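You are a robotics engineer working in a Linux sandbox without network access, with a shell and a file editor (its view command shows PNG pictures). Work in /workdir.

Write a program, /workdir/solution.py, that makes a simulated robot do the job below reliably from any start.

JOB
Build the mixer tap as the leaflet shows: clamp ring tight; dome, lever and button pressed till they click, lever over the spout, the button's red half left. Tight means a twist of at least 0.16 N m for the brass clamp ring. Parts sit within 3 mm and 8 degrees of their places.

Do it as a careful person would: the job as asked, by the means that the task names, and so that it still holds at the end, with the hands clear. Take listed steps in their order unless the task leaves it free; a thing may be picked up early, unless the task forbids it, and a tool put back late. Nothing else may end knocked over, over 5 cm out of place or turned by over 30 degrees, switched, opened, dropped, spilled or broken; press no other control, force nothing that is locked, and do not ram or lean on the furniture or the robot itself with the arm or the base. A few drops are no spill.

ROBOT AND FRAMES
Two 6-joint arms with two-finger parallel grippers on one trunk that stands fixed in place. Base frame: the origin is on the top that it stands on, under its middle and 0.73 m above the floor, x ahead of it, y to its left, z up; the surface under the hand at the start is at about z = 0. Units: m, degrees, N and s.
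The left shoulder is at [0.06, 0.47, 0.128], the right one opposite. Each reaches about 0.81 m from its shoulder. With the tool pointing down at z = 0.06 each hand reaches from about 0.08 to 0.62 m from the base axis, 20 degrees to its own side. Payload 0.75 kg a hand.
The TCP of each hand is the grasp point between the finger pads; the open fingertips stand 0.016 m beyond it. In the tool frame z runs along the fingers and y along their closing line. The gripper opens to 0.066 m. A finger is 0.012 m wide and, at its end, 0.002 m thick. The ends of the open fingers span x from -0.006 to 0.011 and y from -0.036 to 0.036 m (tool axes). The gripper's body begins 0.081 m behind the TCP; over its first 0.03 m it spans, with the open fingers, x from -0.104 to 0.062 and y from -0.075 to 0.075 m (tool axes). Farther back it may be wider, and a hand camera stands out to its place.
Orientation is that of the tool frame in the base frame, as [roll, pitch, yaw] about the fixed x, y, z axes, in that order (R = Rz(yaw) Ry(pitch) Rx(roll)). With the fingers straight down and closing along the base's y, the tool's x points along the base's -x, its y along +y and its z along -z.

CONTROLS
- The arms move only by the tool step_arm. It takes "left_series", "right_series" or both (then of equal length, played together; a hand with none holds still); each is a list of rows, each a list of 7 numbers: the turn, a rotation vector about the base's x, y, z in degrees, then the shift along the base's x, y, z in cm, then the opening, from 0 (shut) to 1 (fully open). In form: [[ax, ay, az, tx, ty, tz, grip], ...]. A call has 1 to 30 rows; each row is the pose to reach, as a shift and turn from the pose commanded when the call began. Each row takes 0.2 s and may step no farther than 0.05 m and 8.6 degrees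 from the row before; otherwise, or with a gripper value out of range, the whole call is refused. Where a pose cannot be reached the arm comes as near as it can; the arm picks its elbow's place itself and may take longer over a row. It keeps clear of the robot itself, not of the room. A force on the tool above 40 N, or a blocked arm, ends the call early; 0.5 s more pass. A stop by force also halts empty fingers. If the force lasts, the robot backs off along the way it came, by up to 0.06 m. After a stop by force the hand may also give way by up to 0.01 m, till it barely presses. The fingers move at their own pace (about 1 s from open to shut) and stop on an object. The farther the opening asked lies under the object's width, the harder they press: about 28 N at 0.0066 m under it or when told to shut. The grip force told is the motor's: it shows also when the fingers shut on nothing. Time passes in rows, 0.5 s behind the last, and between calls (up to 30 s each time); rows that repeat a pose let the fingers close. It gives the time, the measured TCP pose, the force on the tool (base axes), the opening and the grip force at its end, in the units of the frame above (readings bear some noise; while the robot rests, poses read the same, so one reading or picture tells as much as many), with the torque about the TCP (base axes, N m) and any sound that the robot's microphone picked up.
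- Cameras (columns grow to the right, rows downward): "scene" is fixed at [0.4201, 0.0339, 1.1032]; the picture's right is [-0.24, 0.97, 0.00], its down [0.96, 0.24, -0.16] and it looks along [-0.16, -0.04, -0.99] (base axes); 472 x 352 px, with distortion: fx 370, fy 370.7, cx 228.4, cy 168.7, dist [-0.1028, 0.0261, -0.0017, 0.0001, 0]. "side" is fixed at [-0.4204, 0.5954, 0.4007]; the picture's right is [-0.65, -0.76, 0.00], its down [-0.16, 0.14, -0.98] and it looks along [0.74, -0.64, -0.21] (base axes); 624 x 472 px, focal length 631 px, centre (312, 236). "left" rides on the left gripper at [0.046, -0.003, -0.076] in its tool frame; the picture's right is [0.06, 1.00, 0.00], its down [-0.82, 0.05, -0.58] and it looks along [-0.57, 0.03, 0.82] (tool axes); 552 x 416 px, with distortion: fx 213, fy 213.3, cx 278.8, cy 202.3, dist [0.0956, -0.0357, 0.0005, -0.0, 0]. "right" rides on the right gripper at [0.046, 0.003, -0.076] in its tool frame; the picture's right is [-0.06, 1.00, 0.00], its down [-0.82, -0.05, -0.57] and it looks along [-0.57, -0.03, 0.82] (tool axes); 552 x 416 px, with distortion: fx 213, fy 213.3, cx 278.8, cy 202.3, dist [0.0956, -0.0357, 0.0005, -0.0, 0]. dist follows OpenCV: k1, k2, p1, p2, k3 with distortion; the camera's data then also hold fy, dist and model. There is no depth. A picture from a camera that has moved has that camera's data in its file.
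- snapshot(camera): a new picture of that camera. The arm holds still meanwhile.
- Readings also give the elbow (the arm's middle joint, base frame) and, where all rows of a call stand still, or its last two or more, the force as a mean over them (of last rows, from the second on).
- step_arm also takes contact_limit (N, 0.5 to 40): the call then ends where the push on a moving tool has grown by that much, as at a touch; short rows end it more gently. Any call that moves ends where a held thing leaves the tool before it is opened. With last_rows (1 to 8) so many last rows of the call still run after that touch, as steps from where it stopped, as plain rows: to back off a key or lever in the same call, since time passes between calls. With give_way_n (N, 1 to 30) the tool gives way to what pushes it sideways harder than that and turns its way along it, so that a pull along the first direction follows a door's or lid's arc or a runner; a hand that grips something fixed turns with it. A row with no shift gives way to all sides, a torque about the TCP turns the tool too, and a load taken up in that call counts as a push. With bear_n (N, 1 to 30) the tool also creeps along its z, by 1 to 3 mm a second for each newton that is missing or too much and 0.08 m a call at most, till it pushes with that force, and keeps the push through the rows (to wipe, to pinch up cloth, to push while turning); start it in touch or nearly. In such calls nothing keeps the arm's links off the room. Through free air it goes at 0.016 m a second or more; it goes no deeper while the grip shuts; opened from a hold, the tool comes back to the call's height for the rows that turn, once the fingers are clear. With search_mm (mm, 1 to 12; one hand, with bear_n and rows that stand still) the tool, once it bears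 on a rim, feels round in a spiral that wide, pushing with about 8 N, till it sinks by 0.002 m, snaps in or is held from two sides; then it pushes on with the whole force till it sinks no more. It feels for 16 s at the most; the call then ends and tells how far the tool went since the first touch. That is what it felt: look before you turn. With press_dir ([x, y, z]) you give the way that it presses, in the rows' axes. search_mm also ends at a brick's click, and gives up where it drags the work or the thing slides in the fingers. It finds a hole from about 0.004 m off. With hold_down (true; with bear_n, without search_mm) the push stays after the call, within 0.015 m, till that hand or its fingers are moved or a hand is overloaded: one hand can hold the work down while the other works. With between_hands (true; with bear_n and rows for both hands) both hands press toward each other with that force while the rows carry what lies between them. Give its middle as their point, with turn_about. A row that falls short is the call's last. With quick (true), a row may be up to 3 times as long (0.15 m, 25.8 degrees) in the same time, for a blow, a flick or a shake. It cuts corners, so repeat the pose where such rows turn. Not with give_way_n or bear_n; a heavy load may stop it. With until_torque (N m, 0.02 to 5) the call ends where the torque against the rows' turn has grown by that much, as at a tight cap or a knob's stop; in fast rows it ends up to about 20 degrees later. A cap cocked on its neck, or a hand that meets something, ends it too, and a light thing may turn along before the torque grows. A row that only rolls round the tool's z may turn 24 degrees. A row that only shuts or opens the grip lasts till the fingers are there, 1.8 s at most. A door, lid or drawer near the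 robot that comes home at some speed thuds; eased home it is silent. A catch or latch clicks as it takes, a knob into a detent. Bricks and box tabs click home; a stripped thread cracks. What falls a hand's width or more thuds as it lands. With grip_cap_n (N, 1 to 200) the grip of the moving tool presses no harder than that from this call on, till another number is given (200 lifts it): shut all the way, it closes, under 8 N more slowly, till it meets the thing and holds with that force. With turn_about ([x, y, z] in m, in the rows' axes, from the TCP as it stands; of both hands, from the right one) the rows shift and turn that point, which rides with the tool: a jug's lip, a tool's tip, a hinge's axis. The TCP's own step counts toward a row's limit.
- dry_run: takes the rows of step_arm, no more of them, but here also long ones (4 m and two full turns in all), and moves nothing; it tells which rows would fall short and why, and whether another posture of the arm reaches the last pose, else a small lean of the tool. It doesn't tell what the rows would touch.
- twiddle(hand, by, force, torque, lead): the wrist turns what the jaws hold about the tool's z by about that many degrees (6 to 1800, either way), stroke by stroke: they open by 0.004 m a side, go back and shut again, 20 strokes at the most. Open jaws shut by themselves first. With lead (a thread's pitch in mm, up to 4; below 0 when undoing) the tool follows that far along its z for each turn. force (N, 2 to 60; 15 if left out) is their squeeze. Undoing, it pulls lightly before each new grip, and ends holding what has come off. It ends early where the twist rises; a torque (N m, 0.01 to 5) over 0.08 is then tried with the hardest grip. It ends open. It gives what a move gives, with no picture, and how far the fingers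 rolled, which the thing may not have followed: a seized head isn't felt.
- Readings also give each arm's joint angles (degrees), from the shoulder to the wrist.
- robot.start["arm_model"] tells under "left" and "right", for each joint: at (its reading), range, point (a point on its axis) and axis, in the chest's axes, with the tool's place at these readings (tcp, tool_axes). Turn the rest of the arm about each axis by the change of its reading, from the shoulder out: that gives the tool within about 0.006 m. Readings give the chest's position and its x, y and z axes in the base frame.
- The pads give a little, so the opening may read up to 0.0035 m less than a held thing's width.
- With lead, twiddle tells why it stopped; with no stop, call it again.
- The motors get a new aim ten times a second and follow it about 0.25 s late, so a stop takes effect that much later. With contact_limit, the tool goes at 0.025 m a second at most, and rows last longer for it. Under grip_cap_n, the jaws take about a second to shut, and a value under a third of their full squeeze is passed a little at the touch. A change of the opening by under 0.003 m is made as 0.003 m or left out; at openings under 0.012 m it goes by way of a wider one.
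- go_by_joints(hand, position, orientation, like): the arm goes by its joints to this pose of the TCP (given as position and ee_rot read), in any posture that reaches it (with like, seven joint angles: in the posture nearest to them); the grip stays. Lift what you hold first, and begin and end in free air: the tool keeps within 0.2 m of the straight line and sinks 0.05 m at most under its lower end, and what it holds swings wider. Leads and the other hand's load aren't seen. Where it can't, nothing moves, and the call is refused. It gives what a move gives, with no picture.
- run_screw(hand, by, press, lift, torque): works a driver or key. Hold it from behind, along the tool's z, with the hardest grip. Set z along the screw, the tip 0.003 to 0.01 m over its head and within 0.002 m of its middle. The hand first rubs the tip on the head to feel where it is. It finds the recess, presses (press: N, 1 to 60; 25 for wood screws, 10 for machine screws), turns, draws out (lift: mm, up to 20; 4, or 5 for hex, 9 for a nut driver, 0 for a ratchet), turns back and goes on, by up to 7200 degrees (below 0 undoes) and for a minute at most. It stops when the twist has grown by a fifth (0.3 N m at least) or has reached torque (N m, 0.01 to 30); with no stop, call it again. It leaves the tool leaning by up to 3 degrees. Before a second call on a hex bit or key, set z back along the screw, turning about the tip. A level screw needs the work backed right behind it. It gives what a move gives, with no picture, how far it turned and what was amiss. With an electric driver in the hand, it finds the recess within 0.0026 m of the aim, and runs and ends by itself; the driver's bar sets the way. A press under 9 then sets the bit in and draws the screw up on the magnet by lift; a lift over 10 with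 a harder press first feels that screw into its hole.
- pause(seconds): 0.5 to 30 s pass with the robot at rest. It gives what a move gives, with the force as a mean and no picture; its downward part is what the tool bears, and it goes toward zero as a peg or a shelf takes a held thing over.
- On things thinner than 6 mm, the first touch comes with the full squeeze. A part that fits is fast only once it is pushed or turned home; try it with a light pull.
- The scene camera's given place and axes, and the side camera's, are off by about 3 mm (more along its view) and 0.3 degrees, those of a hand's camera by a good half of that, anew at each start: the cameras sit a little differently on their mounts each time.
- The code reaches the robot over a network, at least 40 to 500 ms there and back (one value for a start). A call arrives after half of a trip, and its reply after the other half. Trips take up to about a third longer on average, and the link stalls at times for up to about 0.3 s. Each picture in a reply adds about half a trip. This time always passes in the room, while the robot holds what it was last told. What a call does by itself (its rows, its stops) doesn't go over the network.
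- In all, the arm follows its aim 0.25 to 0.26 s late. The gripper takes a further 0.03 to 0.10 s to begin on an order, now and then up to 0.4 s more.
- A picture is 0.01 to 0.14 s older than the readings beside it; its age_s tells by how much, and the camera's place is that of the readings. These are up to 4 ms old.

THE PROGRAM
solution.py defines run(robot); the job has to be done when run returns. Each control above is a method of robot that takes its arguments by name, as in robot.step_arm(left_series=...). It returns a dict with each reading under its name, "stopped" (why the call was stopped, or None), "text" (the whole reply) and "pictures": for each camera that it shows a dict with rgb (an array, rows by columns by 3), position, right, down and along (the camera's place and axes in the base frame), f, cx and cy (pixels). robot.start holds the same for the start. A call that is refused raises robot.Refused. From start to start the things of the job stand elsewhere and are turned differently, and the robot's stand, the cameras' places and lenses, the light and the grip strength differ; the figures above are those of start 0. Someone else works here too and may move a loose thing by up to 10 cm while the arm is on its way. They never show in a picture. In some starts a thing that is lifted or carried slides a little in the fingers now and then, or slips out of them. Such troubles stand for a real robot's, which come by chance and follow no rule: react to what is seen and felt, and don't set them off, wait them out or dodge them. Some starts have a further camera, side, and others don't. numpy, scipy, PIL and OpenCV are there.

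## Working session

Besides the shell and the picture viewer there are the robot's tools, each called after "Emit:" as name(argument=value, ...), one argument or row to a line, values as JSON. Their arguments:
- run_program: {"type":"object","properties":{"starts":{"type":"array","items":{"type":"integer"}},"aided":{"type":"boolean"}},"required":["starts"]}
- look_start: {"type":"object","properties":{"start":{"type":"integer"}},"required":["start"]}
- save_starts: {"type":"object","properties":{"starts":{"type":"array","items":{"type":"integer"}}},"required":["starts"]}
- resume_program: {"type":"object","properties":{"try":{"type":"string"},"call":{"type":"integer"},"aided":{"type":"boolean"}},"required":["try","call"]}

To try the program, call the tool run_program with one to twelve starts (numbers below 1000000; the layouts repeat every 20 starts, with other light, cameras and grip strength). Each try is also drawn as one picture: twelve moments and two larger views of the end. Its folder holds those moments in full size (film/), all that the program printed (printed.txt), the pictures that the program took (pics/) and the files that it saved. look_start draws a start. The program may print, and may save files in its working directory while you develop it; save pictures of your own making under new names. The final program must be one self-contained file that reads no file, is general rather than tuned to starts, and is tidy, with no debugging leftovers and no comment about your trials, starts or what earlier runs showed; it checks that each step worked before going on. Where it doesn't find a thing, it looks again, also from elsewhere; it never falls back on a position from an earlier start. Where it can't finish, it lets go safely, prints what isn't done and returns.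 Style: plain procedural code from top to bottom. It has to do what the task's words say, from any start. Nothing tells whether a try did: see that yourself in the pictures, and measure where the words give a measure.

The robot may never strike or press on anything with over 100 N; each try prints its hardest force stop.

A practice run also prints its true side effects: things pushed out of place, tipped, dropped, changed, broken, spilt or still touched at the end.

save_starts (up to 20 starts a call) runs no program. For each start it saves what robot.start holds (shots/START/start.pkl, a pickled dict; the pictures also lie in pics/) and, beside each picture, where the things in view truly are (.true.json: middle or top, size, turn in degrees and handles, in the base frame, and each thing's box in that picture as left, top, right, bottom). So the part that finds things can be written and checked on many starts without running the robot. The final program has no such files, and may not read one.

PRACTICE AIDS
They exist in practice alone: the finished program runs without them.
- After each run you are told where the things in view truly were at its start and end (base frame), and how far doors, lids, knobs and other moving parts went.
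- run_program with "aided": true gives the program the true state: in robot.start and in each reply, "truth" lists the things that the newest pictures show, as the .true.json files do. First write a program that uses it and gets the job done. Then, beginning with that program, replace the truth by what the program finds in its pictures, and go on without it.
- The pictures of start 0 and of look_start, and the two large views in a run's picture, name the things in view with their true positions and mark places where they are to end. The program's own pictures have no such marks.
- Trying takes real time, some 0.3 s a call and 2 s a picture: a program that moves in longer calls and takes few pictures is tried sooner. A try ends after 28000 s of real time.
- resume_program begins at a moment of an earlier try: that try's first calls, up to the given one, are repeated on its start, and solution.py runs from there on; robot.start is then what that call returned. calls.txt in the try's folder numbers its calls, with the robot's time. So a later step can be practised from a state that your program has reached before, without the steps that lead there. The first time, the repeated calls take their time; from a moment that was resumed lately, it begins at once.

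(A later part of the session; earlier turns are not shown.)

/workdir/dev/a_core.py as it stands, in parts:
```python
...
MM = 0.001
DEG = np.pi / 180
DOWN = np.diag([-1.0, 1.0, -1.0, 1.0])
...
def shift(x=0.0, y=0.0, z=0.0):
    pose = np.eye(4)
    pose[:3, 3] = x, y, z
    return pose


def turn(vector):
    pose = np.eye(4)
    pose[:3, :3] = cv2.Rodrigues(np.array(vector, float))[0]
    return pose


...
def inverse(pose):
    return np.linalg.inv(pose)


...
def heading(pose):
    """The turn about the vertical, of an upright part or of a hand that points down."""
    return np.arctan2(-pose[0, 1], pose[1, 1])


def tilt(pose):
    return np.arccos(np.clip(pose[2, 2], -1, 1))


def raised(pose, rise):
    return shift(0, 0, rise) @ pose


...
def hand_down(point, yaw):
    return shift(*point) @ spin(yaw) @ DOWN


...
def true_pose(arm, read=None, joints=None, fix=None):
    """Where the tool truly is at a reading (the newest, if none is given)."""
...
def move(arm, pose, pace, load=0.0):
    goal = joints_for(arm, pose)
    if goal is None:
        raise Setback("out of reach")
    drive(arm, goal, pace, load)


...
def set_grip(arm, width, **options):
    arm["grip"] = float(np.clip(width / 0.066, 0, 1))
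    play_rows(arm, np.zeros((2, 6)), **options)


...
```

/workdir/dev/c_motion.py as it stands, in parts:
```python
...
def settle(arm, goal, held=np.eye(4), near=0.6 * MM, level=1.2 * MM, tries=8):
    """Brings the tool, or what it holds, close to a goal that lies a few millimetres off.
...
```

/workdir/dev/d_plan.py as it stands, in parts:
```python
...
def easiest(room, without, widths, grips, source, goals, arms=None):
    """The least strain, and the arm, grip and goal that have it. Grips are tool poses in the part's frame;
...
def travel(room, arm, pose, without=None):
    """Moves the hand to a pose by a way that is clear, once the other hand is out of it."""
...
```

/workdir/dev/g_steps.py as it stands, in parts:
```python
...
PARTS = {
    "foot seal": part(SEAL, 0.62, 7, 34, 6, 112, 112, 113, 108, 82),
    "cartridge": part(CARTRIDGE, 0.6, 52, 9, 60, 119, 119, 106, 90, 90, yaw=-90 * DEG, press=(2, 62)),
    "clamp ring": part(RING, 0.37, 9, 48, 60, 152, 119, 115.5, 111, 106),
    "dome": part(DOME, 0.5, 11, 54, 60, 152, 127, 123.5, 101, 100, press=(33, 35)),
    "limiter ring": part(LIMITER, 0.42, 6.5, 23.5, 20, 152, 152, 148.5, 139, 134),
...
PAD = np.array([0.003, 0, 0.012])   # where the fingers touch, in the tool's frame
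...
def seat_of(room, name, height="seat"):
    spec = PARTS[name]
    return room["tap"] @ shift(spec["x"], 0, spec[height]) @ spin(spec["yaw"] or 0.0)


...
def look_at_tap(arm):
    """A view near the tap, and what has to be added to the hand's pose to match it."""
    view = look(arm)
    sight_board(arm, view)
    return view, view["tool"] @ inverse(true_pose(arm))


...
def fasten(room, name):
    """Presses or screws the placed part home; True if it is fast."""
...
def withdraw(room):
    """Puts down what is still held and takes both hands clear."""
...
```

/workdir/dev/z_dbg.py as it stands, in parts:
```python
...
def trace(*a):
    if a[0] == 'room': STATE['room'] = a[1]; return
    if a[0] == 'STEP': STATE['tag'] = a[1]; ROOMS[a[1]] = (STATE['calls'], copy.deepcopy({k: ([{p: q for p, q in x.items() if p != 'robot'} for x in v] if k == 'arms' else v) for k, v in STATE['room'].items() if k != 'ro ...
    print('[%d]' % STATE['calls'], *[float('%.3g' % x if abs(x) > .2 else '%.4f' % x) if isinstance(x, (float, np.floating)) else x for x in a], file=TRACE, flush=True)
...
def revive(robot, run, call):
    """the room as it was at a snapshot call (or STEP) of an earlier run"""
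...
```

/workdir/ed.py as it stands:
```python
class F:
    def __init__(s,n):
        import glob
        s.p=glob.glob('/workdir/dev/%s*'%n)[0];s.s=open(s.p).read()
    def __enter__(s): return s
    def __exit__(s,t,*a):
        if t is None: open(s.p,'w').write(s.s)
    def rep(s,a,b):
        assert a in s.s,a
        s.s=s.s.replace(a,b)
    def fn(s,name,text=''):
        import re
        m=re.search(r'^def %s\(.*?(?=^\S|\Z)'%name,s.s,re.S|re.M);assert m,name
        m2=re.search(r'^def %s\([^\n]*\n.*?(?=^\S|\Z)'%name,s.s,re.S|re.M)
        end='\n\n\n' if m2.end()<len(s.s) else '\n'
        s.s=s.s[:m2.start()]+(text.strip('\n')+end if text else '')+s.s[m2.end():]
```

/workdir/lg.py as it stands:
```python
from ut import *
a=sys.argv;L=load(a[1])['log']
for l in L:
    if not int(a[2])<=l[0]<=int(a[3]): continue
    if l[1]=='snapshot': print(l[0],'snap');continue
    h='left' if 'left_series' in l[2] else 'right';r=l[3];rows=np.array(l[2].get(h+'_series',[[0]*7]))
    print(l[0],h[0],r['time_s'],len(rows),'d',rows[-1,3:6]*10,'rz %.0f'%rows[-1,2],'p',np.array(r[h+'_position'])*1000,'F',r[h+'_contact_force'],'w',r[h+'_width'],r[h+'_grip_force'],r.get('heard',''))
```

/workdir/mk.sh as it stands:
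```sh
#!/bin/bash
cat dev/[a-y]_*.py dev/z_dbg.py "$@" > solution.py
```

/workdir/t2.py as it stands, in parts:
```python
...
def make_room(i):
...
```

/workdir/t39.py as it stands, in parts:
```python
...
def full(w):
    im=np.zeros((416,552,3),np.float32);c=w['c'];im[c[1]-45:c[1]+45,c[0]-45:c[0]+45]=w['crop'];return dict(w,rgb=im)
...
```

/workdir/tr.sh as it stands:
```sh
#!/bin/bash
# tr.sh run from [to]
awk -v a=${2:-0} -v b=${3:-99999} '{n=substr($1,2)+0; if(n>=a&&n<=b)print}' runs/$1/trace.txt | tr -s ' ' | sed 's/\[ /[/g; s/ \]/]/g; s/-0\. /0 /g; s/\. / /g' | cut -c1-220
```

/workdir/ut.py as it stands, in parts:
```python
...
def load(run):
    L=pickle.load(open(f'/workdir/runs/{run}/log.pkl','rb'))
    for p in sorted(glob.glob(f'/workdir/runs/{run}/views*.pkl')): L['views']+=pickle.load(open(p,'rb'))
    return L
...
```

```bash
cd /workdir; sed -n '/^def straighten/,/^def screw_down/p' dev/g_steps.py | grep -n "trace" ; cat t19.py; for r in runs/04[67]_* runs/050_*; do echo -n "${r#runs/}: "; ./tr.sh ${r#runs/} 2>/dev/null | grep -i "straight\|turns" | cut -c1-110 | tr '\n' ';'; echo; done
```

```text
17:    trace("turns", np.array(turns) / DEG, vs("button", button), vs("lever", max(levers, key=lambda one: one[1])[0]))
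from ut import *
import pickle
for d in sorted(glob.glob('runs/%s_*'%sys.argv[1])):
    L=pickle.load(open(d+'/log.pkl','rb'))
    if 'button' not in L['rooms']: continue
    c0=L['rooms']['button'][0]
    out=[]
    for c,n,k,r in L['log']:
        if c>c0 and r.get('truth'):
            t={x['name']:x for x in r['truth']}
            b=t.get('hot and cold button'); l=t.get('tap lever')
            if b and b['centre'][2]>.15:
                s='%.0f/%s'%(b['yaw'],l and '%.0f'%l['yaw'])
                if not out or out[-1][1]!=s: out.append((c,s))
    print(d[5:],*['%d:%s'%x for x in out])
046_start269: [541] turns [-3 1.8] ERR [0.8 -0.5 -0.] yaw -0 | true [0 1 159.] tilt 0 ERR [0.6 0 0.7] yaw 1 | true [0 0.5 13;[552] turns [1 2.4] ERR [0.8 -0.5 -0.] yaw -0 | true [0 1 159.] tilt 0 ERR [0.6 0 0.7] yaw 1 | true [0 0.5 135;[602] turns [0 2.5] ERR [0.9 -0.6 -0.] yaw -1 | true [0 1 159.] tilt 0 ERR [0.8 -0.1 0.6] yaw 2 | true [0 0.5 ;
046_start275: [416] turns [-1 1.1] ERR [0.8 -0.5 0.] yaw -0 | true [-1 0 159.] tilt 0 ERR [-0.5 -0.4 0.1] yaw 1 | true [0 0 ;[466] turns [-1 1.1] ERR [0.7 -0.5 0.] yaw -0 | true [-1 0 159.] tilt 0 ERR [-0.6 -0.4 0.2] yaw 1 | true [0 0 ;
046_start276: [491] turns [3 -0.9] ERR [0.2 -0.6 -0.] yaw -1 | true [0 1 159.] tilt 0 ERR [0.4 -1 0.3] yaw -1 | true [0 1 13;[539] turns [4 -0.8] ERR [0.3 -0.2 -0.] yaw 0 | true [0 1 159.] tilt 0 ERR [0.4 -0.7 0.5] yaw -1 | true [0 1 1;[551] turns [-1 -2.3] ERR [0.8 -0.6 -0.] yaw 0 | true [0 1 159.] tilt 0 ERR [0.9 -0.4 0.4] yaw -1 | true [0 0.;
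046_start277: [459] turns [4 -2.9] ERR [0.5 -0.3 -0.] yaw 0 | true [0 1 159.] tilt 0 ERR [0.6 -0.2 0.5] yaw -2 | true [0 0.5;[473] turns [4 -3.1] ERR [1.3 0.8 -2.] yaw 0 | true [0 1 161.] tilt 0 ERR [0.6 -0.4 0.5] yaw -1 | true [0 0.9 ;[486] turns [0 3.4] ERR [1 1.1 -2.] yaw -0 | true [0 0 161.] tilt 0 ERR [0.7 -0.6 0.5] yaw -2 | true [-0.1 0.7;[589] turns [0 5.5] ERR [0.4 -1.4 -0.] yaw 0 | true [0 1 159.] tilt 0 ERR [0.5 -0.6 0.5] yaw 0 | true [-0.1 0.;[639] turns [0 3.] ERR [-0.2 -0.4 -0.] yaw 0 | true [0 1 159.] tilt 0 ERR [0 -0.4 0.3] yaw -2 | true [-0.1 0.7;
046_start278: [507] turns [2 -0.7] ERR [0 -1.1 0.1] yaw 0 | true [0 0 159.] tilt 0 ERR [-0.1 -0.3 0.5] yaw 0 | true [0 -0.5 ;[552] turns [1 -1.3] ERR [0.5 -1.2 0.] yaw 0 | true [-1 0 159.] tilt 0 ERR [0.5 -0.4 0.4] yaw -0 | true [-1 -0;
046_start279: [437] turns [1 0.7] ERR [0 -0.5 0.] yaw 0 | true [0 0 159.] tilt 0 ERR [0.1 -0.3 0.1] yaw 1 | true [0 0 135.] ;[518] turns [1 0.7] ERR [0 -0.6 0.] yaw 0 | true [0 0 159.] tilt 0 ERR [0.1 -0.3 0.1] yaw 1 | true [0 0 135.] ;
046_start280: [505] turns [0 -1.6] ERR [0.1 -0.3 -0.1] yaw -0 | true [0 0 159.] tilt 0 ERR [0 -0.6 0.4] yaw -2 | true [0 0 1;[549] turns [0 -1.4] ERR [-0.3 -0.3 -0.] yaw -0 | true [0 0 159.] tilt 0 ERR [-0.2 -0.5 0.4] yaw -1 | true [0 ;
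046_start281: [503] turns [1 0.9] ERR [0.9 -1 -0.] yaw 0 | true [-1 1 159.] tilt 0 ERR [0.1 -0.4 0.5] yaw -0 | true [0 0.5 1;[554] turns [1 1.5] ERR [0.8 -1.1 -0.] yaw 0 | true [-1 1 159.] tilt 0 ERR [0.1 -0.3 0.5] yaw 1 | true [0 0.5 ;
046_start282: [433] turns [3 0.2] ERR [-0.3 0.1 -0.] yaw 0 | true [0 0 159.] tilt 0 ERR [-0.3 -0.4 0.1] yaw -1 | true [0 0.5;[472] turns [3 0.2] ERR [-0.6 0 -0.] yaw 0 | true [0 0 159.] tilt 0 ERR [-0.4 -0.6 0.1] yaw -1 | true [0 0.5 1;
046_start283: [493] turns [0 -0.1] ERR [0.8 -0.7 0.] yaw -0 | true [-1 0 159.] tilt 0 ERR [0.6 0.2 0.5] yaw 1 | true [-1 -0.;[532] turns [-1 -2.5] ERR [0.6 -0.8 0.] yaw -1 | true [-1 0 159.] tilt 0 ERR [0.5 0.1 0.5] yaw -2 | true [-1 -;
046_start284: [436] turns [-1 -0.5] ERR [0 -1.3 0.] yaw -0 | true [0 1 159.] tilt 0 ERR [0.2 -1.1 0.] yaw -0 | true [0 1 135;[482] turns [-1 -0.5] ERR [0.1 -1.3 0.] yaw 0 | true [0 1 159.] tilt 0 ERR [0.3 -1.2 0.1] yaw -1 | true [0 1 1;
046_start285: [595] turns [-2 -0.4] ERR [0.8 0.4 -0.] yaw -0 | true [-1 0 159.] tilt 0 ERR [1.1 -0.6 0.4] yaw -1 | true [-1 ;[649] turns [-2 -0.3] ERR [0.7 0.4 -0.] yaw -0 | true [-1 0 159.] tilt 0 ERR [1 -0.6 0.5] yaw -1 | true [-1 0.;
047_start277: [532] turns [-3 -0.9] ERR [0.2 0.6 -0.] yaw -0 | true [0 0 159.] tilt 0 ERR [0.4 0.1 0.5] yaw -1 | true [0 0 1;[579] turns [-3 -0.9] ERR [0 0.3 -0.] yaw -0 | true [0 0 159.] tilt 0 ERR [0.1 0 0.4] yaw -1 | true [0 0 135.];
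047_start283: [499] turns [0 1.2] ERR [0.2 -0.3 0.] yaw -0 | true [0 0 159.] tilt 0 ERR [0.1 0 0.6] yaw -1 | true [0 0.1 135;[540] turns [0 1.6] ERR [0.4 -0.4 0.] yaw -0 | true [0 0 159.] tilt 0 ERR [0.1 -0.1 0.6] yaw -0 | true [0 0.1 ;
047_start286: [480] turns [1 -1.2] ERR [-0.4 -0.6 -0.] yaw 0 | true [0 1 159.] tilt 0 ERR [-0.4 -0.5 0.4] yaw 1 | true [0 0.;[535] turns [1 -3.5] ERR [-0.4 -0.4 -0.] yaw 0 | true [0 1 159.] tilt 0 ERR [-0.3 -0.5 0.2] yaw -2 | true [0 0;
047_start287: [666] turns [-3 -2.4] ERR [0.9 0 -0.] yaw -0 | true [-1 0 159.] tilt 0 ERR [0.7 -0.9 0.3] yaw -1 | true [-1 0.;[718] turns [-3 -2.2] ERR [0.6 -0.3 -0.] yaw -0 | true [-1 0 159.] tilt 0 ERR [0.7 -1.1 0.2] yaw -1 | true [-1;
047_start288: [517] turns [2 0.6] ERR [0.1 -0.9 0.1] yaw 0 | true [0 0 159.] tilt 0 ERR [0.1 -0.4 0.3] yaw -0 | true [0 -0.5;[571] turns [2 0.8] ERR [0 -1 0.1] yaw 0 | true [0 0 159.] tilt 0 ERR [0.2 -0.4 0.2] yaw -0 | true [0 -0.5 135;
047_start289: [458] turns [-2 -1.4] ERR [0.5 -0.4 -0.] yaw -0 | true [0 1 159.] tilt 0 ERR [0.5 -0.7 0.6] yaw -1 | true [0 1;[500] turns [-2 -1.5] ERR [0.6 -0.5 -0.] yaw -0 | true [0 1 159.] tilt 0 ERR [0.5 -0.7 0.6] yaw -2 | true [0 1;
047_start290: [568] turns [-1 1.5] ERR [0.3 -0.1 0.] yaw -0 | true [0 0 159.] tilt 0 ERR [-0.1 -0.2 0.5] yaw -0 | true [0 0.;[639] turns [-1 1.5] ERR [0.2 0.2 0.] yaw -0 | true [0 0 159.] tilt 0 ERR [-0.2 0 0.5] yaw -1 | true [0 0.1 13;
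047_start291: [471] turns [-3 -0.] ERR [0.3 -0.7 -0.] yaw -0 | true [0 0 159.] tilt 0 ERR [0 0.1 0.3] yaw 1 | true [0 -0.5 1;[518] turns [-3 -2.4] ERR [0.3 0.2 -0.] yaw -0 | true [0 0 159.] tilt 0 ERR [0 0.4 0.3] yaw -1 | true [0 -0.5 ;
047_start292: [453] turns [-1 2.8] ERR [-0.3 -0.1 -0.] yaw 1 | true [0 0 159.] tilt 0 ERR [-0.1 -0.3 0.2] yaw -1 | true [-0.;[505] turns [-1 3.] ERR [-0.4 -0.2 -0.] yaw 1 | true [0 0 159.] tilt 0 ERR [-0.2 -0.5 0.3] yaw -1 | true [-0.1;
047_start293: [437] turns [2 -1.1] ERR [0.1 -1.2 -0.] yaw 0 | true [0 1 159.] tilt 0 ERR [0.3 0.1 0.4] yaw 1 | true [0 -0.1 ;[485] turns [1 -1.3] ERR [0.2 -1.3 -0.] yaw -1 | true [0 1 159.] tilt 0 ERR [0.3 0 0.4] yaw 1 | true [0 -0.1 1;
047_start294: [512] turns [2 1.3] ERR [0 -0.2 -0.] yaw 0 | true [0 0 159.] tilt 0 ERR [0.1 -0.3 0.4] yaw -1 | true [0 0.1 13;[560] turns [2 0.4] ERR [-0.1 -0.2 -0.] yaw 0 | true [0 0 159.] tilt 0 ERR [0 -0.3 0.4] yaw -2 | true [0 0.1 1;
047_start295: [454] turns [5 0.7] ERR [-0.1 0.3 0.] yaw 0 | true [0 0 159.] tilt 0 ERR [-0.1 -0.2 0.2] yaw -0 | true [0 0.5 ;[489] turns [1 -0.4] ERR [0.7 -0.5 0.] yaw 1 | true [-1 1 159.] tilt 0 ERR [0.6 0 0.3] yaw -1 | true [-1 0.5 1;[540] turns [1 -0.] ERR [0.4 -0.5 0.] yaw 1 | true [-1 1 159.] tilt 0 ERR [0.4 0 0.2] yaw -1 | true [-1 0.5 13;
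050_start309: [547] turns [2 -1.3] ERR [-0.1 -0.7 0.] yaw 1 | true [0 1 159.] tilt 0 ERR [0.1 -0.3 0.8] yaw -0 | true [0 0.5;[749] turns [1 -1.4] ERR [-0.1 -0.6 0.] yaw 0 | true [0 1 159.] tilt 0 ERR [0 -0.1 0.4] yaw -0 | true [0 0.5 1;
050_start316: [438] turns [4 -2.2] ERR [1 0.2 -0.1] yaw 0 | true [-1 -1 159.] tilt 0 ERR [0.9 -0.6 0.3] yaw -1 | true [-1 -0;[453] turns [-1 1.8] ERR [1 0.1 -0.] yaw -0 | true [-1 0 159.] tilt 0 ERR [0.2 -0.8 0.2] yaw -1 | true [0 0.6 ;[499] turns [-1 1.8] ERR [0 0.1 -0.] yaw -0 | true [0 0 159.] tilt 0 ERR [0.1 -1 0.4] yaw -1 | true [0 0.6 135;
050_start318: [457] turns [0 0.8] ERR [0.6 -0.3 0.] yaw -0 | true [0 -1 159.] tilt 0 ERR [0.4 -0.7 0.1] yaw -0 | true [0 -0.;[509] turns [0 0.9] ERR [0.4 -0.4 0.] yaw -0 | true [0 -1 159.] tilt 0 ERR [0.4 -0.7 -0.1] yaw -0 | true [0 -0;
050_start319: [498] turns [3 1.1] ERR [-0.5 -0.7 0.] yaw 0 | true [0 0 159.] tilt 0 ERR [-0.2 -0.9 0.1] yaw 0 | true [0 0.5 ;[549] turns [1 -0.5] ERR [0.4 -1 0.] yaw 0 | true [-1 0 159.] tilt 0 ERR [0.6 -0.2 0.1] yaw 1 | true [-1 -0.5 ;
```

```bash
cd /workdir && cat > t43.py <<'E'
import glob, json, sys, numpy as np, cv2, re
tiles=[]
for run,(x,y) in {'048_start300':(.335,0),'051_start326':(.185,.05),'051_start330':(.185,-.05)}.items():
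    js=[f for f in sorted(glob.glob('runs/%s/pics/*.json'%run)) if ('left' in f or 'right' in f) and '/000_' not in f and 'true' not in f]
    state=0; last=None
    for f in js:
        j=json.load(open(f)); R=np.array([j['right'],j['down'],j['along']]).T
        tcp=j['position']+R@[0,-0.006,0.0885]; far=np.hypot(tcp[0]-x,tcp[1]-y)>0.09
        if state==0 and tcp[2]<0.04: state=1
        if state==1 and not far and tcp[2]<.135 and tcp[2]>.09: state=2
        if state==2:
            if far: break
            last=f
    j=json.load(open(last)); im=cv2.imread(last[:-4]+'png')
    u=np.linspace(.04,-.04,300)
    P=np.stack([x+u[:,None]+0*u, y+u[None]+0*u[:,None], np.full((300,300),.1)],-1)-j['position']
    X,Y,Z=(P@np.array(j[k]) for k in ('right','down','along'))
    a,b=X/Z,Y/Z; r=a*a+b*b; d=j['dist']; g=1+r*(d[0]+r*d[1])
    t=cv2.remap(im,(a*g*j['f']+j['cx']).astype('f4'),(b*g*j['f']+j['cy']).astype('f4'),cv2.INTER_CUBIC)
    cv2.putText(t,run[-3:]+' '+last.split('/')[-1][:-5],(4,18),0,.6,(0,255,255),2); tiles.append(t)
cv2.imwrite('v/seal3.png',np.hstack(tiles))
E
python3 t43.py
```

```text
Traceback (most recent call last):
  File "/workdir/t43.py", line 14, in <module>
    j=json.load(open(last)); im=cv2.imread(last[:-4]+'png')
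                ~~~~^^^^^^
TypeError: expected str, bytes or os.PathLike object, not NoneType
```

View /workdir/v/seal3.png

```text
The path /workdir/v/seal3.png does not exist. Please provide a valid path.
```

```bash
cd /workdir && grep -n -A6 "^LEVER = " dev/*.py | cut -c1-170; sed -n '/^PARTS = /,/^RELEASE/p' solution.py; sed -n '/^def grips_for/,/^def within_reach/p' solution.py | head -120; sed -n '/^def settle/,/^def dip/p' solution.py; sed -n '/^def look_at_tap/,/^def [a-z_]*(.*):$/p' solution.py; cat x7.py
```

```text
dev/b_model.py:68:LEVER = shape([(0, 9, SHINY, 0), (7, 9, GREY, 1), (18, 9, SHINY, 0), (18, 0, GREY, 1), (22, 0, ANY, 1),
dev/b_model.py-69-               (22, 21.3, GREY, 1), (20, 24, GREY, 1), (8.4, 24, ANY, 1), (8.4, 30, GREY, 1), (5.5, 30, GREY, 1),
dev/b_model.py-70-               (4.3, 28.8, ANY, 1), (4.3, 24, ANY, 0), (0, 24, GREY, 0)],
dev/b_model.py-71-              [(GREY, (-84, 7.2, 25, 28.4), (-20, 8.2, 18, 22))],
dev/b_model.py-72-              rests=((90, 10), (90, 170), (146, 3), (146, 177), (180, 0)), fluke=0.24)
dev/b_model.py-73-BUTTON = shape([(0, 0, GREY, 0), (3.2, 0, ANY, 1), (3.2, 5.8, GREY, 1), (9, 5.8, ANY, 1), (9, 13, GREY, 1),
dev/b_model.py-74-                (8, 14, BLUE, 1), (0, 14, BLUE, 0)], lines=[((0, -7, 14), (0, 0, 14)), ((0, 0, 14), (0, 7, 14))] * 2,
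PARTS = {
    "foot seal": part(SEAL, 0.62, 7, 34, 6, 112, 112, 113, 108, 82),
    "cartridge": part(CARTRIDGE, 0.6, 52, 9, 60, 119, 119, 106, 90, 90, yaw=-90 * DEG, press=(2, 62)),
    "clamp ring": part(RING, 0.37, 9, 48, 60, 152, 119, 115.5, 111, 106),
    "dome": part(DOME, 0.5, 11, 54, 60, 152, 127, 123.5, 101, 100, press=(33, 35)),
    "limiter ring": part(LIMITER, 0.42, 6.5, 23.5, 20, 152, 152, 148.5, 139, 134),
    "lever": part(LEVER, 0.52, 9, 44, 60, 152, 146, 142.5, 136, 135, yaw=-90 * DEG, press=(9, 30)),
    "button": part(BUTTON, 0.3, 12, 18, 60, 165, 165, 163.5, 161, 159, yaw=-90 * DEG, press=(4, 14)),
    "waste rod": part(ROD, 0.65, 84, 14, 60, 62, 60, 56.5, 46, 18, x=50),
}
CLICKING = ("dome", "lever", "button")
# The parts that go on another part: which, and at what height on it.
GUIDES = {"clamp ring": ("cartridge", 0.043), "button": ("lever", 0.03)}
# The parts that are gripped elsewhere when they lie on their side: at what height on them, and how wide.
LYING_GRIPS = {"cartridge": (0.026, 0.035), "lever": (0.0312, 0.0168)}
PAD = np.array([0.003, 0, 0.012])   # where the fingers touch, in the tool's frame
ALL_ROUND = np.arange(0, 360, 15) * DEG
LEANS = np.array([0, 10, -10, 18, -18, 25, -25, 31, 37, 43, 50]) * DEG
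FALLEN, UPTURNED = 35 * DEG, 115 * DEG
LEVER_PLAY = 9 * DEG   # how far the lever can turn to either side, with the cartridge
RELEASE = 0.011   # how much wider than a part the fingers open to let it go
def grips_for(name, height, width, leans, yaws=ALL_ROUND):
    """The grips at which no other piece of the part, such as a lever's arm, is in the fingers' way."""
    grips, by_its_top = [], height > highest(name, np.eye(4))
    for lean, yaw in product(leans, yaws):
        grip = hand_down([0, 0, height], yaw) @ turn([0, -lean, 0]) @ shift(*-PAD)
        x, y, z = apply(inverse(grip), PARTS[name]["model"]["edges"][:, :3]).T
        back = FINGERTIP + 2 * MM - z
        in_the_way = (np.abs(y) > width / 2 + 0.5 * MM) & (back > 0) & (np.abs(x - PAD[0]) < 7 * MM + 0.45 * back)
        if by_its_top or not in_the_way.any():
            grips.append(grip)
    return grips


def seat_of(room, name, height="seat"):
    spec = PARTS[name]
    return room["tap"] @ shift(spec["x"], 0, spec[height]) @ spin(spec["yaw"] or 0.0)


def turning_of(name):
    """How far, in degrees, a fit may turn the part about its axis."""
    return 5 if name in ("lever", "cartridge") else 0.1


# ---------------------------------------------------------------- looking

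def look_at(room, point, distance=0.12, leans=(0, 18, 35), sides=ALL_ROUND):
    """A view of a point, if it can be from another side than before, and the arm that has taken it."""
    used = [yaw for spot, yaw in room["looks"] if np.linalg.norm(spot - point) < 0.03]
    for unlike in np.array([70, 40, 20, -1]) * DEG:
        yaws = [yaw for yaw in sides if all(abs(wrapped(yaw - old)) > unlike for old in used)]
        poses = [hand_down([0, 0, 0], yaw) @ turn([0, -lean * DEG, 0]) @ shift(0.3 * distance - 0.02, 0, -distance)
                 for lean in leans for yaw in yaws]
        least, arm, pose, _ = easiest(room, None, 0.066, poses, None, [(shift(*point), 0)])
        if least < (4 if unlike > 0 else np.inf):
            room["looks"].append((point, heading(pose)))
            arm["grip"] = 1.0
            travel(room, arm, shift(*point) @ pose)
            return look(arm), arm
    raise Setback("no hand can get a look at it")


def look_at_tap(arm):
    """A view near the tap, and what has to be added to the hand's pose to match it."""
    view = look(arm)
    sight_board(arm, view)
    return view, view["tool"] @ inverse(true_pose(arm))


def look_from_above(room):
    """The scene camera's view with both hands out of the way."""
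    for arm in room["arms"]:
        if not arm["parked"]:
            park(room, arm)
    view = as_view(room["robot"].snapshot(camera="scene")["pictures"]["scene"])
    view["pose"] = room["scene offset"] @ view["pose"]
    return view


def calibrate(room, arm):
    """Has the arm look at its fingers, and at the tap's board from several sides."""
    sight_fingers(arm, look(arm))
    seen = 0
    for x, y, z, yaw in ((-0.02, 0.05, 0.24, 90), (-0.04, 0.04, 0.17, 45), (0, 0.03, 0.17, 135),
                         (0, 0, 0.2, 180), (-0.02, 0.1, 0.16, 90), (0, 0, 0.17, 20)):
        pose = within_reach(arm, room["tap"] @ hand_down([x, y * arm["side"], z], -yaw * arm["side"] * DEG))
        if np.isfinite(strain(arm, obstacles(room), hand_balls(0.066), pose, 0)):
            travel(room, arm, pose)
            seen += sight_board(arm, look(arm))
    if seen < 3:
        raise Setback("the tap's board is not seen")


def survey(room):
    """Finds the tap, calibrates both arms on it, and notes what stands on the table."""
    scene = look_from_above(room)
    views = [scene] + [as_view(room["robot"].start["pictures"][arm["name"]]) for arm in room["arms"]]
    taps = [find_tap(view) for view in views]
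    if all(tap is None for tap in taps):
        raise Setback("the tap is not seen")
    room["tap"][:] = next(tap for tap in taps if tap is not None)
    room["fixtures"] += tap_blocks(room["tap"]) + find_leaflet(scene)
    left, right = room["arms"]
    calibrate(room, right)
    room["tap"][:] = inverse(footing(right, right["fix"])) @ room["tap"]
    right["fix"][14:] = 0
    if taps[0] is not None:
        room["scene offset"] = room["tap"] @ inverse(taps[0])
    scene["pose"] = room["scene offset"] @ scene["pose"]
    calibrate(room, left)
    base = shift(*np.mean([right["fix"][14:16], left["fix"][14:16], room["scene offset"][:2, 3]], axis=0))
    room["fixtures"] = robot_blocks(room["arms"], base) + tap_blocks(room["tap"]) + find_leaflet(scene)
    room["stands"] = find_stands(cleared(room, scene))
    for name in ("clamp ring", "limiter ring", "dome", "lever", "cartridge", "foot seal", "button"):
        for score, pose in sightings(room, cleared(room, scene, room["places"]), name)[:1]:
            if score > PARTS[name]["sure"]:
                room["places"][name] = pose
    locate(room, "waste rod")


def refine(room, view, name, pose):
    """The pose of a part that rests near this pose, perhaps leaning on something; and the edges' share."""
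    model = PARTS[name]["model"]
    turning = 5 if FALLEN < tilt(pose) < np.pi - FALLEN else turning_of(name)
    others = [] if on_even_ground(room, name, pose) else [raised(pose, 0.002)]
    pose, share = best_fit(view, model, pose, leeway((2, 2, 0.3), (0.3, 0.3, turning)), others,
                           leeway((3, 3, 4), (12, 12, turning)), model["middle"][2])
    return red_side(view, name, pose), share


def sight_part(room, view, name, before):
    """The part's pose in a close view, where it was seen at this pose a moment ago."""
    score, shifted = shifted_to_match(cleared(room, view), name, before, 0.012)
    loose, shown = lowest(name, before) < 2 * BOARD_TOP, score > 0.7 * PARTS[name]["sure"]
    pose, share = refine(room, view, name, before)
    moved = refine(room, view, name, shifted)
    if loose and shown and moved[1] > share + 0.04:
        pose, share = moved
    if loose and not shown and share < 0.5 or np.linalg.norm(difference(pose, before)[3:]) > 30 * DEG:
        raise Setback("it has moved")
    return pose
def settle(arm, goal, held=np.eye(4), near=0.6 * MM, level=1.2 * MM, tries=8):
    """Brings the tool, or what it holds, close to a goal that lies a few millimetres off.

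    Only the shoulder and the wrist move, since the other joints stick and then jump too far."""
    for _ in range(tries):
        now = true_pose(arm) @ held
        error = difference(goal, now)
        off_level = error[2] > level or error[2] < -level and arm["push"] < TOUCH
        if not off_level and (arm["push"] > TOUCH or np.hypot(*error[:2]) < near and abs(error[5]) < 1.2 * DEG):
            return
        joints, jacobian = slopes_at(arm, now[:3, 3])
        used, rows = ([1, 3, 4, 5], [0, 1, 2, 5]) if off_level else ([3, 4, 5], [0, 1, 5])
        step = np.zeros(6)
        step[used] = np.linalg.solve(jacobian[np.ix_(rows, used)], error[rows])
        drive(arm, joints + np.clip(step, -0.2, 0.2) * (np.abs(step) > 0.07 * DEG), 0.008)


def dip(arm, depth):
def look_at_tap(arm):
    """A view near the tap, and what has to be added to the hand's pose to match it."""
    view = look(arm)
    sight_board(arm, view)
    return view, view["tool"] @ inverse(true_pose(arm))


def look_from_above(room):
def main(robot):
    room = revive(robot, '043_start266', 593)
    name = 'button'; spec = PARTS[name]
    left, right = room['arms']; left['parked'] = False; right['parked'] = True; left['held'] = right['held'] = None
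    left['grip'] = 0.004 / 0.066; left['clicks'] = 2; right['clicks'] = 1
    move(left, raised(true_pose(left), 0.022), 0.012)
    room['places'][name] = seat_of(room, name)
    print(fasten(room, name))
    withdraw(room)
```

```bash
cd /workdir && sed -i 's/tcp\[2\]<.135 and tcp\[2\]>.09/tcp[2]<.15 and tcp[2]>.09/; s/tcp\[2\]<0.04/tcp[2]<0.05/' t43.py && ls runs/048_start300/pics | wc -l; ls runs/051_start326/pics | wc -l; python3 t43.py
```

```text
244
212
```

View /workdir/v/seal3.png

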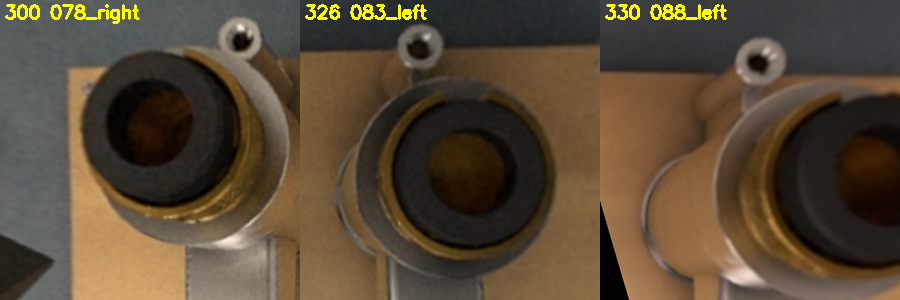

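```bash
cd /workdir && sed -n '/^def obstacles/,/^def park/p' solution.py; grep -n -A16 "^def revive" dev/z_dbg.py; grep -n -A14 "^def shape" solution.py | head -40
```

```text
def obstacles(room, without=None):
    blocks = room["fixtures"] + room["stands"]
    for name, pose in room["places"].items():
        if name != without:
            blocks += outline_blocks(PARTS[name]["model"], pose)
    return np.array(blocks)


def outline_blocks(model, pose):
    if tilt(pose) > 15 * DEG:
        corners = apply(pose, model["corners"])
        (x, y), (long, wide), angle = cv2.minAreaRect(corners[:, :2].astype(np.float32))
        return [[x, y, angle * DEG, long / 2, wide / 2, 0, corners[:, 2].max()]]
    blocks = [block(pose, 0, 0, 0, 0, radius, pose[2, 3] + top + 3 * MM) for radius, _, top in model["walls"]]
    return blocks + [block(pose, 0, slab[:, 0].mean(), slab[:, 1].max(), np.ptp(slab[:, 0]) / 2, 0,
                           pose[2, 3] + slab[:, 3].max()) for slab in model["slabs"]]


def gaps(blocks, balls):
    """How near some balls (x, y, z, radius) come to each obstacle."""
    x, y, yaw, half_x, half_y, rounding, top = blocks.T
    east, north = balls[:, :1] - x, balls[:, 1:2] - y
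    along = np.abs(east * np.cos(yaw) + north * np.sin(yaw)) - half_x
    across = np.abs(north * np.cos(yaw) - east * np.sin(yaw)) - half_y
    beside = np.hypot(np.maximum(along, 0), np.maximum(across, 0)) + np.minimum(np.maximum(along, across), 0)
    return (np.maximum(beside - rounding, balls[:, 2:3] - top) - balls[:, 3:]).min(0)


def hand_balls(width):
    """The hand as balls in the tool's frame."""
    balls = []
    for back in (0, 8, 16, 26, 38, 50, 65, 80):
        low, high, thick = (np.interp(back, [0, 50, 95], sizes) for sizes in ([-2, -24, -20], [9, 24, 20], [2, 23, 25]))
        balls += [[x, side * (width / MM / 2 + y), 16 - back, 0] for side in (-1, 1)
                  for x in np.linspace(low, high, 3 + back // 30) for y in (0.1 * back, thick)]
    balls += [[x, y, -96, 15] for x in (-12, 12) for y in range(-60, 61, 20)] + [[48, 0, -84, 15]]
    balls += [[x, y, -108, 20] for x in (-84, -55) for y in (-10, 10)] + [[0, 0, z, 42] for z in (-140, -180, -220)]
    return np.array(balls) * MM


def forearm_balls(arm, joints, pose):
    """The elbow and the forearm as balls, with the tool at this pose."""
    out, swing = reach_out(joints)[0], -arm["side"] * joints[0]
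    elbow = arm["points"][1] + 0.306 * np.array([out * np.cos(swing), out * np.sin(swing), np.sqrt(1 - out ** 2)])
    return np.c_[np.linspace(elbow, apply(pose, [0, 0, -0.2]), 8), [0.06] + [0.04] * 7]


def carried(balls, pose):
    return np.c_[apply(pose, balls[:, :3]), balls[:, 3]]


def strain(arm, blocks, balls, pose, rise):
    """How awkward it is to take this pose and rise from it; infinite where it can't be done. Poses like
    those in which the arm has met a setback with this part count as more awkward."""
    stretch = max(np.linalg.norm(to_wrist(arm, raised(pose, up))) for up in (0, rise))
    if stretch > 0.595:
        return np.inf
    placed, tips = carried(balls, pose), balls[:, 2] > 0
    tip_gaps = gaps(blocks, placed[tips]) + 2.5 * MM   # the fingertips may brush things
    near = min(gaps(blocks, placed[~tips]).min(), tip_gaps[blocks[:, 6] > placed[:, 2].min()].min(initial=1))
    joints = joints_for(arm, pose, 10 * DEG) if near > 2 * MM else None
    if joints is None or gaps(blocks, forearm_balls(arm, joints, pose)).min() < 0:
        return np.inf
    troubles = [(stretch - 0.56) / 0.025, (0.02 - near) / 0.01, (0.007 - near) / 0.002,
                tilt(pose @ DOWN) / (28 * DEG), (60 - joints[4] / DEG) / 20, abs(joints[5]) / (330 * DEG)]
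    snags = sum(apart(pose, snag) < 0.06 and np.linalg.norm(difference(pose, snag)[3:]) < 20 * DEG
                for snag in arm["snags"])
    return (np.maximum(troubles, 0) ** 2).sum() + 1.5 * snags


def easiest(room, without, widths, grips, source, goals, arms=None):
    """The least strain, and the arm, grip and goal that have it. Grips are tool poses in the part's frame;
    the source and each goal are a pose of the part and how far it has to rise there; widths are the
    openings before the grip, in it and after it."""
    blocks = obstacles(room, without)
    coming, holding, leaving = (hand_balls(min(0.066, width)) for width in np.broadcast_to(widths, 3))
    taking = np.vstack([coming, holding])
    best = (np.inf, None, None, None)
    for arm in arms or room["arms"]:
        known = {}
        for grip in grips:
            first = 0.4 * arm["parked"] + (strain(arm, blocks, taking, source[0] @ grip, source[1]) if source else 0)
            for goal, rise in goals:
                if first < best[0]:
                    key = tuple(np.rint((goal @ grip).ravel() * 999.7).astype(int))
                    if key not in known:
                        known[key] = strain(arm, blocks, leaving, goal @ grip, rise)
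                    if first + known[key] < best[0]:
                        best = (first + known[key], arm, grip, goal)
    return best


def within_reach(arm, pose):
    """The pose, leaning outward as far as it takes to reach it in comfort."""
    towards = bearing(arm, pose[:3, 3])
    for _ in range(20):
        if np.linalg.norm(to_wrist(arm, pose)) < 0.578:
            break
        pose = nudged(pose, np.array([0, 0, 0, np.sin(towards), -np.cos(towards), 0]) * 2 * DEG)
    return pose


def drawn_in(arm, pose):
    """A pose high up between this one and the shoulder."""
    towards = bearing(arm, pose[:3, 3])
    out = pose.copy()
    out[:3, 3] = arm["points"][1] + [0.31 * np.cos(towards), 0.31 * np.sin(towards), 0.11]
    return out


def travel(room, arm, pose, without=None):
    """Moves the hand to a pose by a way that is clear, once the other hand is out of it."""
    for other in room["arms"]:
        if other is not arm and not other["parked"]:
            park(room, other)
    go_round(room, arm, pose, without)
    arm["parked"] = False


def go_round(room, arm, pose, without=None):
    blocks, balls = obstacles(room, without), hand_balls(max(arm["width"], arm["grip"] * 0.066))
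    if arm["held"]:
        corners = apply(arm["held"]["pose"], PARTS[arm["held"]["name"]]["model"]["corners"])
        balls = np.vstack([balls, np.c_[corners, np.zeros(len(corners))]])
    here = true_pose(arm)
    wanted = min(0.015, *(gaps(blocks, carried(balls, end)).min() - 2 * MM for end in (here, pose)))
    top = max(here[2, 3], pose[2, 3])
    leaving = [[], [at_height(here, top)], [at_height(here, top + 0.05)], [drawn_in(arm, here)],
               [raised(here, 0.05), drawn_in(arm, here)]]
    arriving = [[], [at_height(pose, top)], [at_height(pose, top + 0.05)], [drawn_in(arm, pose)],
                [drawn_in(arm, pose), raised(pose, 0.05)]]
    widest, best = min(wanted, 2 * MM) - 1e-6, None
    for i, k in sorted(np.ndindex(5, 5), key=sum):
        route = [fine_joints(arm)] + [joints_for(arm, within_reach(arm, stop)) for stop in leaving[i] + arriving[k]]
        route.append(joints_for(arm, pose))
        if any(joints is None for joints in route):
            continue
        gap = min(gaps(blocks, carried(balls, true_pose(arm, read, a + (b - a) * count / 16))).min()
                  for a, b in zip(route, route[1:]) for count, read in enumerate(way_between(arm, a, b, 16)))
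        if gap > widest:
            widest, best = gap, route
        if gap >= wanted:
            break
    if best is None:
        arm["snags"].append(pose)
        raise Setback("no clear way")
    for joints in best[1:]:
        drive(arm, joints)


def park(room, arm):
60:def revive(robot, run, call):
61-    """the room as it was at a snapshot call (or STEP) of an earlier run"""
62-    L = pickle.load(open('/workdir/runs/%s/log.pkl' % run, 'rb'))
63-    import glob
64-    for p in sorted(glob.glob('/workdir/runs/%s/views*.pkl' % run)): L['views'] += pickle.load(open(p, 'rb'))
65-    name, (c0, room) = max(((n, x) for n, x in L['rooms'].items() if x[0] <= call), key=lambda x: x[1][0])
66-    for V in L['views']:
67-        for t in V['truth'] or []: FIRST.setdefault(t['name'], t)
68-        if c0 < V['call'] <= call and 'arm' in V:
69-            room['arms'][V['cam'] == 'right'] = V['arm']; room['arms'][V['cam'] != 'right']['parked'] = True
70-    for arm in room['arms']:
71-        arm.update(robot=robot, tap=room['tap']); take_readings(arm, dict(robot.start, heard=''))
72-    room.setdefault('times', Counter())
73-    for arm in room['arms']: arm.setdefault('snags', [])
74-    for arm in room['arms']: arm['limits'][4, 0] = 18 * DEG
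75-    STATE.update(room=room, calls=0, tag=name)
76-    return room
528:def shape(profile, slabs=(), lines=(), rests=((90, 0),), hole=ANY, fluke=0.16):
529-    """A part in its own frame (on its axis, at its foot), from sizes in mm.
530-
531-    profile: the closed outline that is spun round the axis, as (radius, height, colour of the face
532-    that follows, whether the corner shows as an edge); slabs: square pieces along y, as a colour and
533-    two sections (y, half width, foot, top); lines: further straight edges; rests: how it can lie
534-    when it has fallen, as degrees about y and about its axis; hole: the colour seen through it;
535-    fluke: by how much a wrong fit can beat the right one."""
536-    solid = np.zeros((480, 140), np.uint8)
537-    cv2.fillPoly(solid, [np.rint(np.array(profile)[:, :2] * 4).astype(np.int32)], 1)
538-    edges, walls, faces, colours = [], [], [], []
539-    angles = np.linspace(0, 2 * np.pi, 25)
540-    rim = np.c_[np.cos(angles), np.sin(angles), 0 * angles]
541-    for (radius, height, colour, sharp), (next_radius, next_height, _, _) in zip(profile, profile[1:] + profile[:1]):
542-        if sharp:
```

```bash
cd /workdir && cat > /tmp/e.py <<'E'
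from ed import F
with F('g_') as f:
    f.rep('''def straighten(room):
''','''def centre_lever(room):
    """Swings the lever right over the spout, by shutting the fingers lightly on its arm there."""
    seat, opening = seat_of(room, "lever"), 0.05
    grips = [hand_down([0, -0.062, 0.022], yaw * DEG) @ turn([0, -lean, 0]) @ shift(*-PAD)
             for lean in LEANS for yaw in (90, -90)]
    _, arm, grip, _ = easiest(room, "lever", opening, grips, None, [(seat, 0.03)])
    if arm is None:
        return
    arm["grip"] = opening / 0.066
    travel(room, arm, raised(seat @ grip, 0.03))
    move(arm, raised(seat @ grip, 0.004), 0.01)
    settle(arm, inverse(look_at_tap(arm)[1]) @ seat @ grip, near=0.5 * MM)
    set_grip(arm, 0, grip_cap_n=10)
    trace("pinch", arm["name"], arm["width"] / MM, tilt(seat @ grip @ DOWN) / DEG, heading(seat @ grip) / DEG, arm["push"])
    set_grip(arm, opening)
    move(arm, raised(true_pose(arm), 0.03), 0.012)


def straighten(room):
''')
    f.rep('''    spec, seat, button = PARTS["button"], seat_of(room, "button"), room["places"]["button"]
''','''    centre_lever(room)
    spec, seat, button = PARTS["button"], seat_of(room, "button"), room["places"]["button"]
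''')
E
PYTHONPATH=. python3 /tmp/e.py; cat t18.py | head -40; python3 lg.py 050_start316 494 502 | cut -c1-140
```

```text
"""feasibility under measuring noise, and after a part was moved"""
from t2 import *
import t2
rng=np.random.default_rng(int(sys.argv[2]));mode=sys.argv[1];bad=tot=0
for i in range(20):
    base=make_room(i)
    for n in PARTS:
        for k in range(3 if n in base['places'] else 0):
            room=copy.deepcopy(base);p=room['places'][n]
            if mode=='noise': room['places'][n]=shift(*rng.normal(0,.0015,2))@p@spin(rng.normal(0,.04))
            elif n=='waste rod': continue
            else:
                for _ in range(99):
                    a=rng.uniform(0,6.3);r=rng.uniform(.04,.1);q=shift(r*np.cos(a),r*np.sin(a))@p@spin(rng.normal(0,.4));C=apply(q,PARTS[n]['model']['corners'])
                    if gaps(obstacles(room,n)[1:],np.c_[C,0*C[:,0]]).min()>.008: break
                room['places'][n]=q
            t2.n=n;out.clear();tot+=1;q=room['places'][n]
            try: bring(room,n)
            except (Setback,RecursionError): bad+=1;print(i,n,q[:2,3]/MM,(q-room['tap'])[:2,3]/MM,*out[:4])
        base['places'][n]=seat_of(base,n);base['done'].append(n)
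print(mode,bad,tot)
494 r 706.3 3 d [ 0.2 -1.2 34.3] rz -0 p [386.6  -7.3 158.5] F [-0.7, 0.5, -1.1] w 0.0246 0.1 
495 r 712.0 25 d [  9.4 -34.1  -8.5] rz 142 p [396.4 -41.8 155.6] F [4.6, 3.6, 0.6] w 0.0657 0.1 
496 snap
497 r 713.6 3 d [ 1.7  0.  48. ] rz -0 p [397.4 -43.2 208.7] F [-2.6, -1.3, -1.4] w 0.0376 0.0 
498 r 717.7 18 d [-60.8  34.3   6.1] rz 127 p [340.4  -5.8 209.5] F [2.6, 4.8, 1.6] w 0.0376 0.0 
499 snap
500 r 719.2 3 d [ 1.7  0.6 -3.3] rz -0 p [341.   -6.2 208.4] F [2.7, 4.7, 1.8] w 0.0376 0.1 
501 l 720.1 1 d [ 5.4  2.  -8.1] rz -0 p [323.8 439.6 269.1] F [0.2, -0.7, 2.8] w 0.0657 0.0 
502 r 725.9 26 d [ -21.3 -438.8   51.8] rz -54 p [ 323.1 -445.2  271.9] F [2.3, 0.5, 1.3] w 0.0657 0.1 
```

```bash
cd /workdir && ./mk.sh && cat > t44.py <<'E'
from t2 import *
seen=set()
for i in range(20):
    room=make_room(i); key=tuple(room['tap'][:2,3].round(3))
    if key in seen: continue
    seen.add(key)
    for n in PARTS: room['places'][n]=seat_of(room,n)
    seat=seat_of(room,'lever')
    grips=[hand_down([0,-0.062,0.022],yaw*DEG)@turn([0,-lean,0])@shift(*-PAD) for lean in LEANS for yaw in (90,-90)]
    o=[]
    for a in room['arms']:
        s,arm,grip,_=easiest(room,'lever',0.05,grips,None,[(seat,0.03)],[a])
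        o.append('%s %.2f lean %.0f yaw %.0f'%(a['name'],s,tilt(seat@grip@DOWN)/DEG,heading(seat@grip)/DEG) if arm else a['name']+' none')
    print(i,np.array(key),*o,sep=' | ')
E
python3 t44.py
cat > x8.py <<'E'
def main(robot):
    room = revive(robot, '050_start316', 499)
    left, right = room['arms']; left['parked'] = True; right['parked'] = False; left['held'] = right['held'] = None
    left['clicks'] = 2; right['clicks'] = 1
    room['places']['waste rod'] = seat_of(room, 'waste rod')
    print(fasten(room, 'button'))
    withdraw(room)
E
./mk.sh x8.py
```

```text
0 | [0.3 0. ] | left 0.73 lean 10 yaw -0 | right 0.73 lean 10 yaw -0
1 | [0.4 0.1] | left 0.49 lean 0 yaw -0 | right 3.20 lean 37 yaw -0
2 | [0.2 0. ] | left 0.46 lean 0 yaw -0 | right 0.46 lean 0 yaw -0
3 | [0.2 0.1] | left 0.46 lean 0 yaw -0 | right 1.66 lean 10 yaw -0
4 | [0.3 0.1] | left 0.44 lean 0 yaw -0 | right 2.00 lean 25 yaw -180
8 | [0.3 0.1] | left 0.43 lean 0 yaw -0 | right none
9 | [0.2 0. ] | left 0.45 lean 0 yaw -0 | right 0.45 lean 0 yaw -0
10 | [ 0.2 -0.1] | left 1.66 lean 10 yaw -0 | right 0.46 lean 0 yaw -0
14 | [ 0.4 -0.1] | left 3.20 lean 37 yaw -0 | right 0.49 lean 0 yaw -0
15 | [0.3 0.1] | left 0.44 lean 0 yaw -0 | right none
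```

Emit:
resume_program(
  try="050_start316",
  call=499,
  aided=true,
)

```text
start 316: the program ran to its end; ended at 745 s after 19 calls; force stops 0; side effects: none; picture: runs/052_start316/film.png
truly, at the start (base frame, m): rubber foot seal middle [0.307, 0.216, 0.004], turned -44.0 degrees; tap cartridge middle [0.192, 0.236, 0.031], turned -116.0 degrees; red limiter ring middle [0.201, 0.361, 0.005], turned 41.0 degrees; pop-up waste rod middle [0.415, -0.2, 0.049], turned -90.0 degrees; brass clamp ring middle [0.378, 0.146, 0.01], turned -117.0 degrees; chrome dome middle [0.226, -0.21, 0.018], turned 90.0 degrees; tap lever middle [0.422, -0.34, 0.015], turned 81.0 degrees; hot and cold button middle [0.162, -0.07, 0.007], turned -133.0 degrees; mixer tap leaflet middle [0.588, 0.119, 0.133], turned -79.0 degrees
truly, at the end (base frame, m): rubber foot seal middle [0.335, 0.0, 0.086], turned 165.0 degrees; tap cartridge middle [0.336, 0.0, 0.121], turned -90.0 degrees; red limiter ring middle [0.334, 0.0, 0.138], turned 177.0 degrees; pop-up waste rod middle [0.385, 0.0, 0.063], turned 67.0 degrees; brass clamp ring middle [0.335, 0.0, 0.116], turned -30.0 degrees; chrome dome middle [0.335, 0.0, 0.118], turned -77.0 degrees; tap lever middle [0.303, 0.001, 0.15], turned -91.0 degrees; hot and cold button middle [0.334, 0.001, 0.166], turned -94.0 degrees
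True
```

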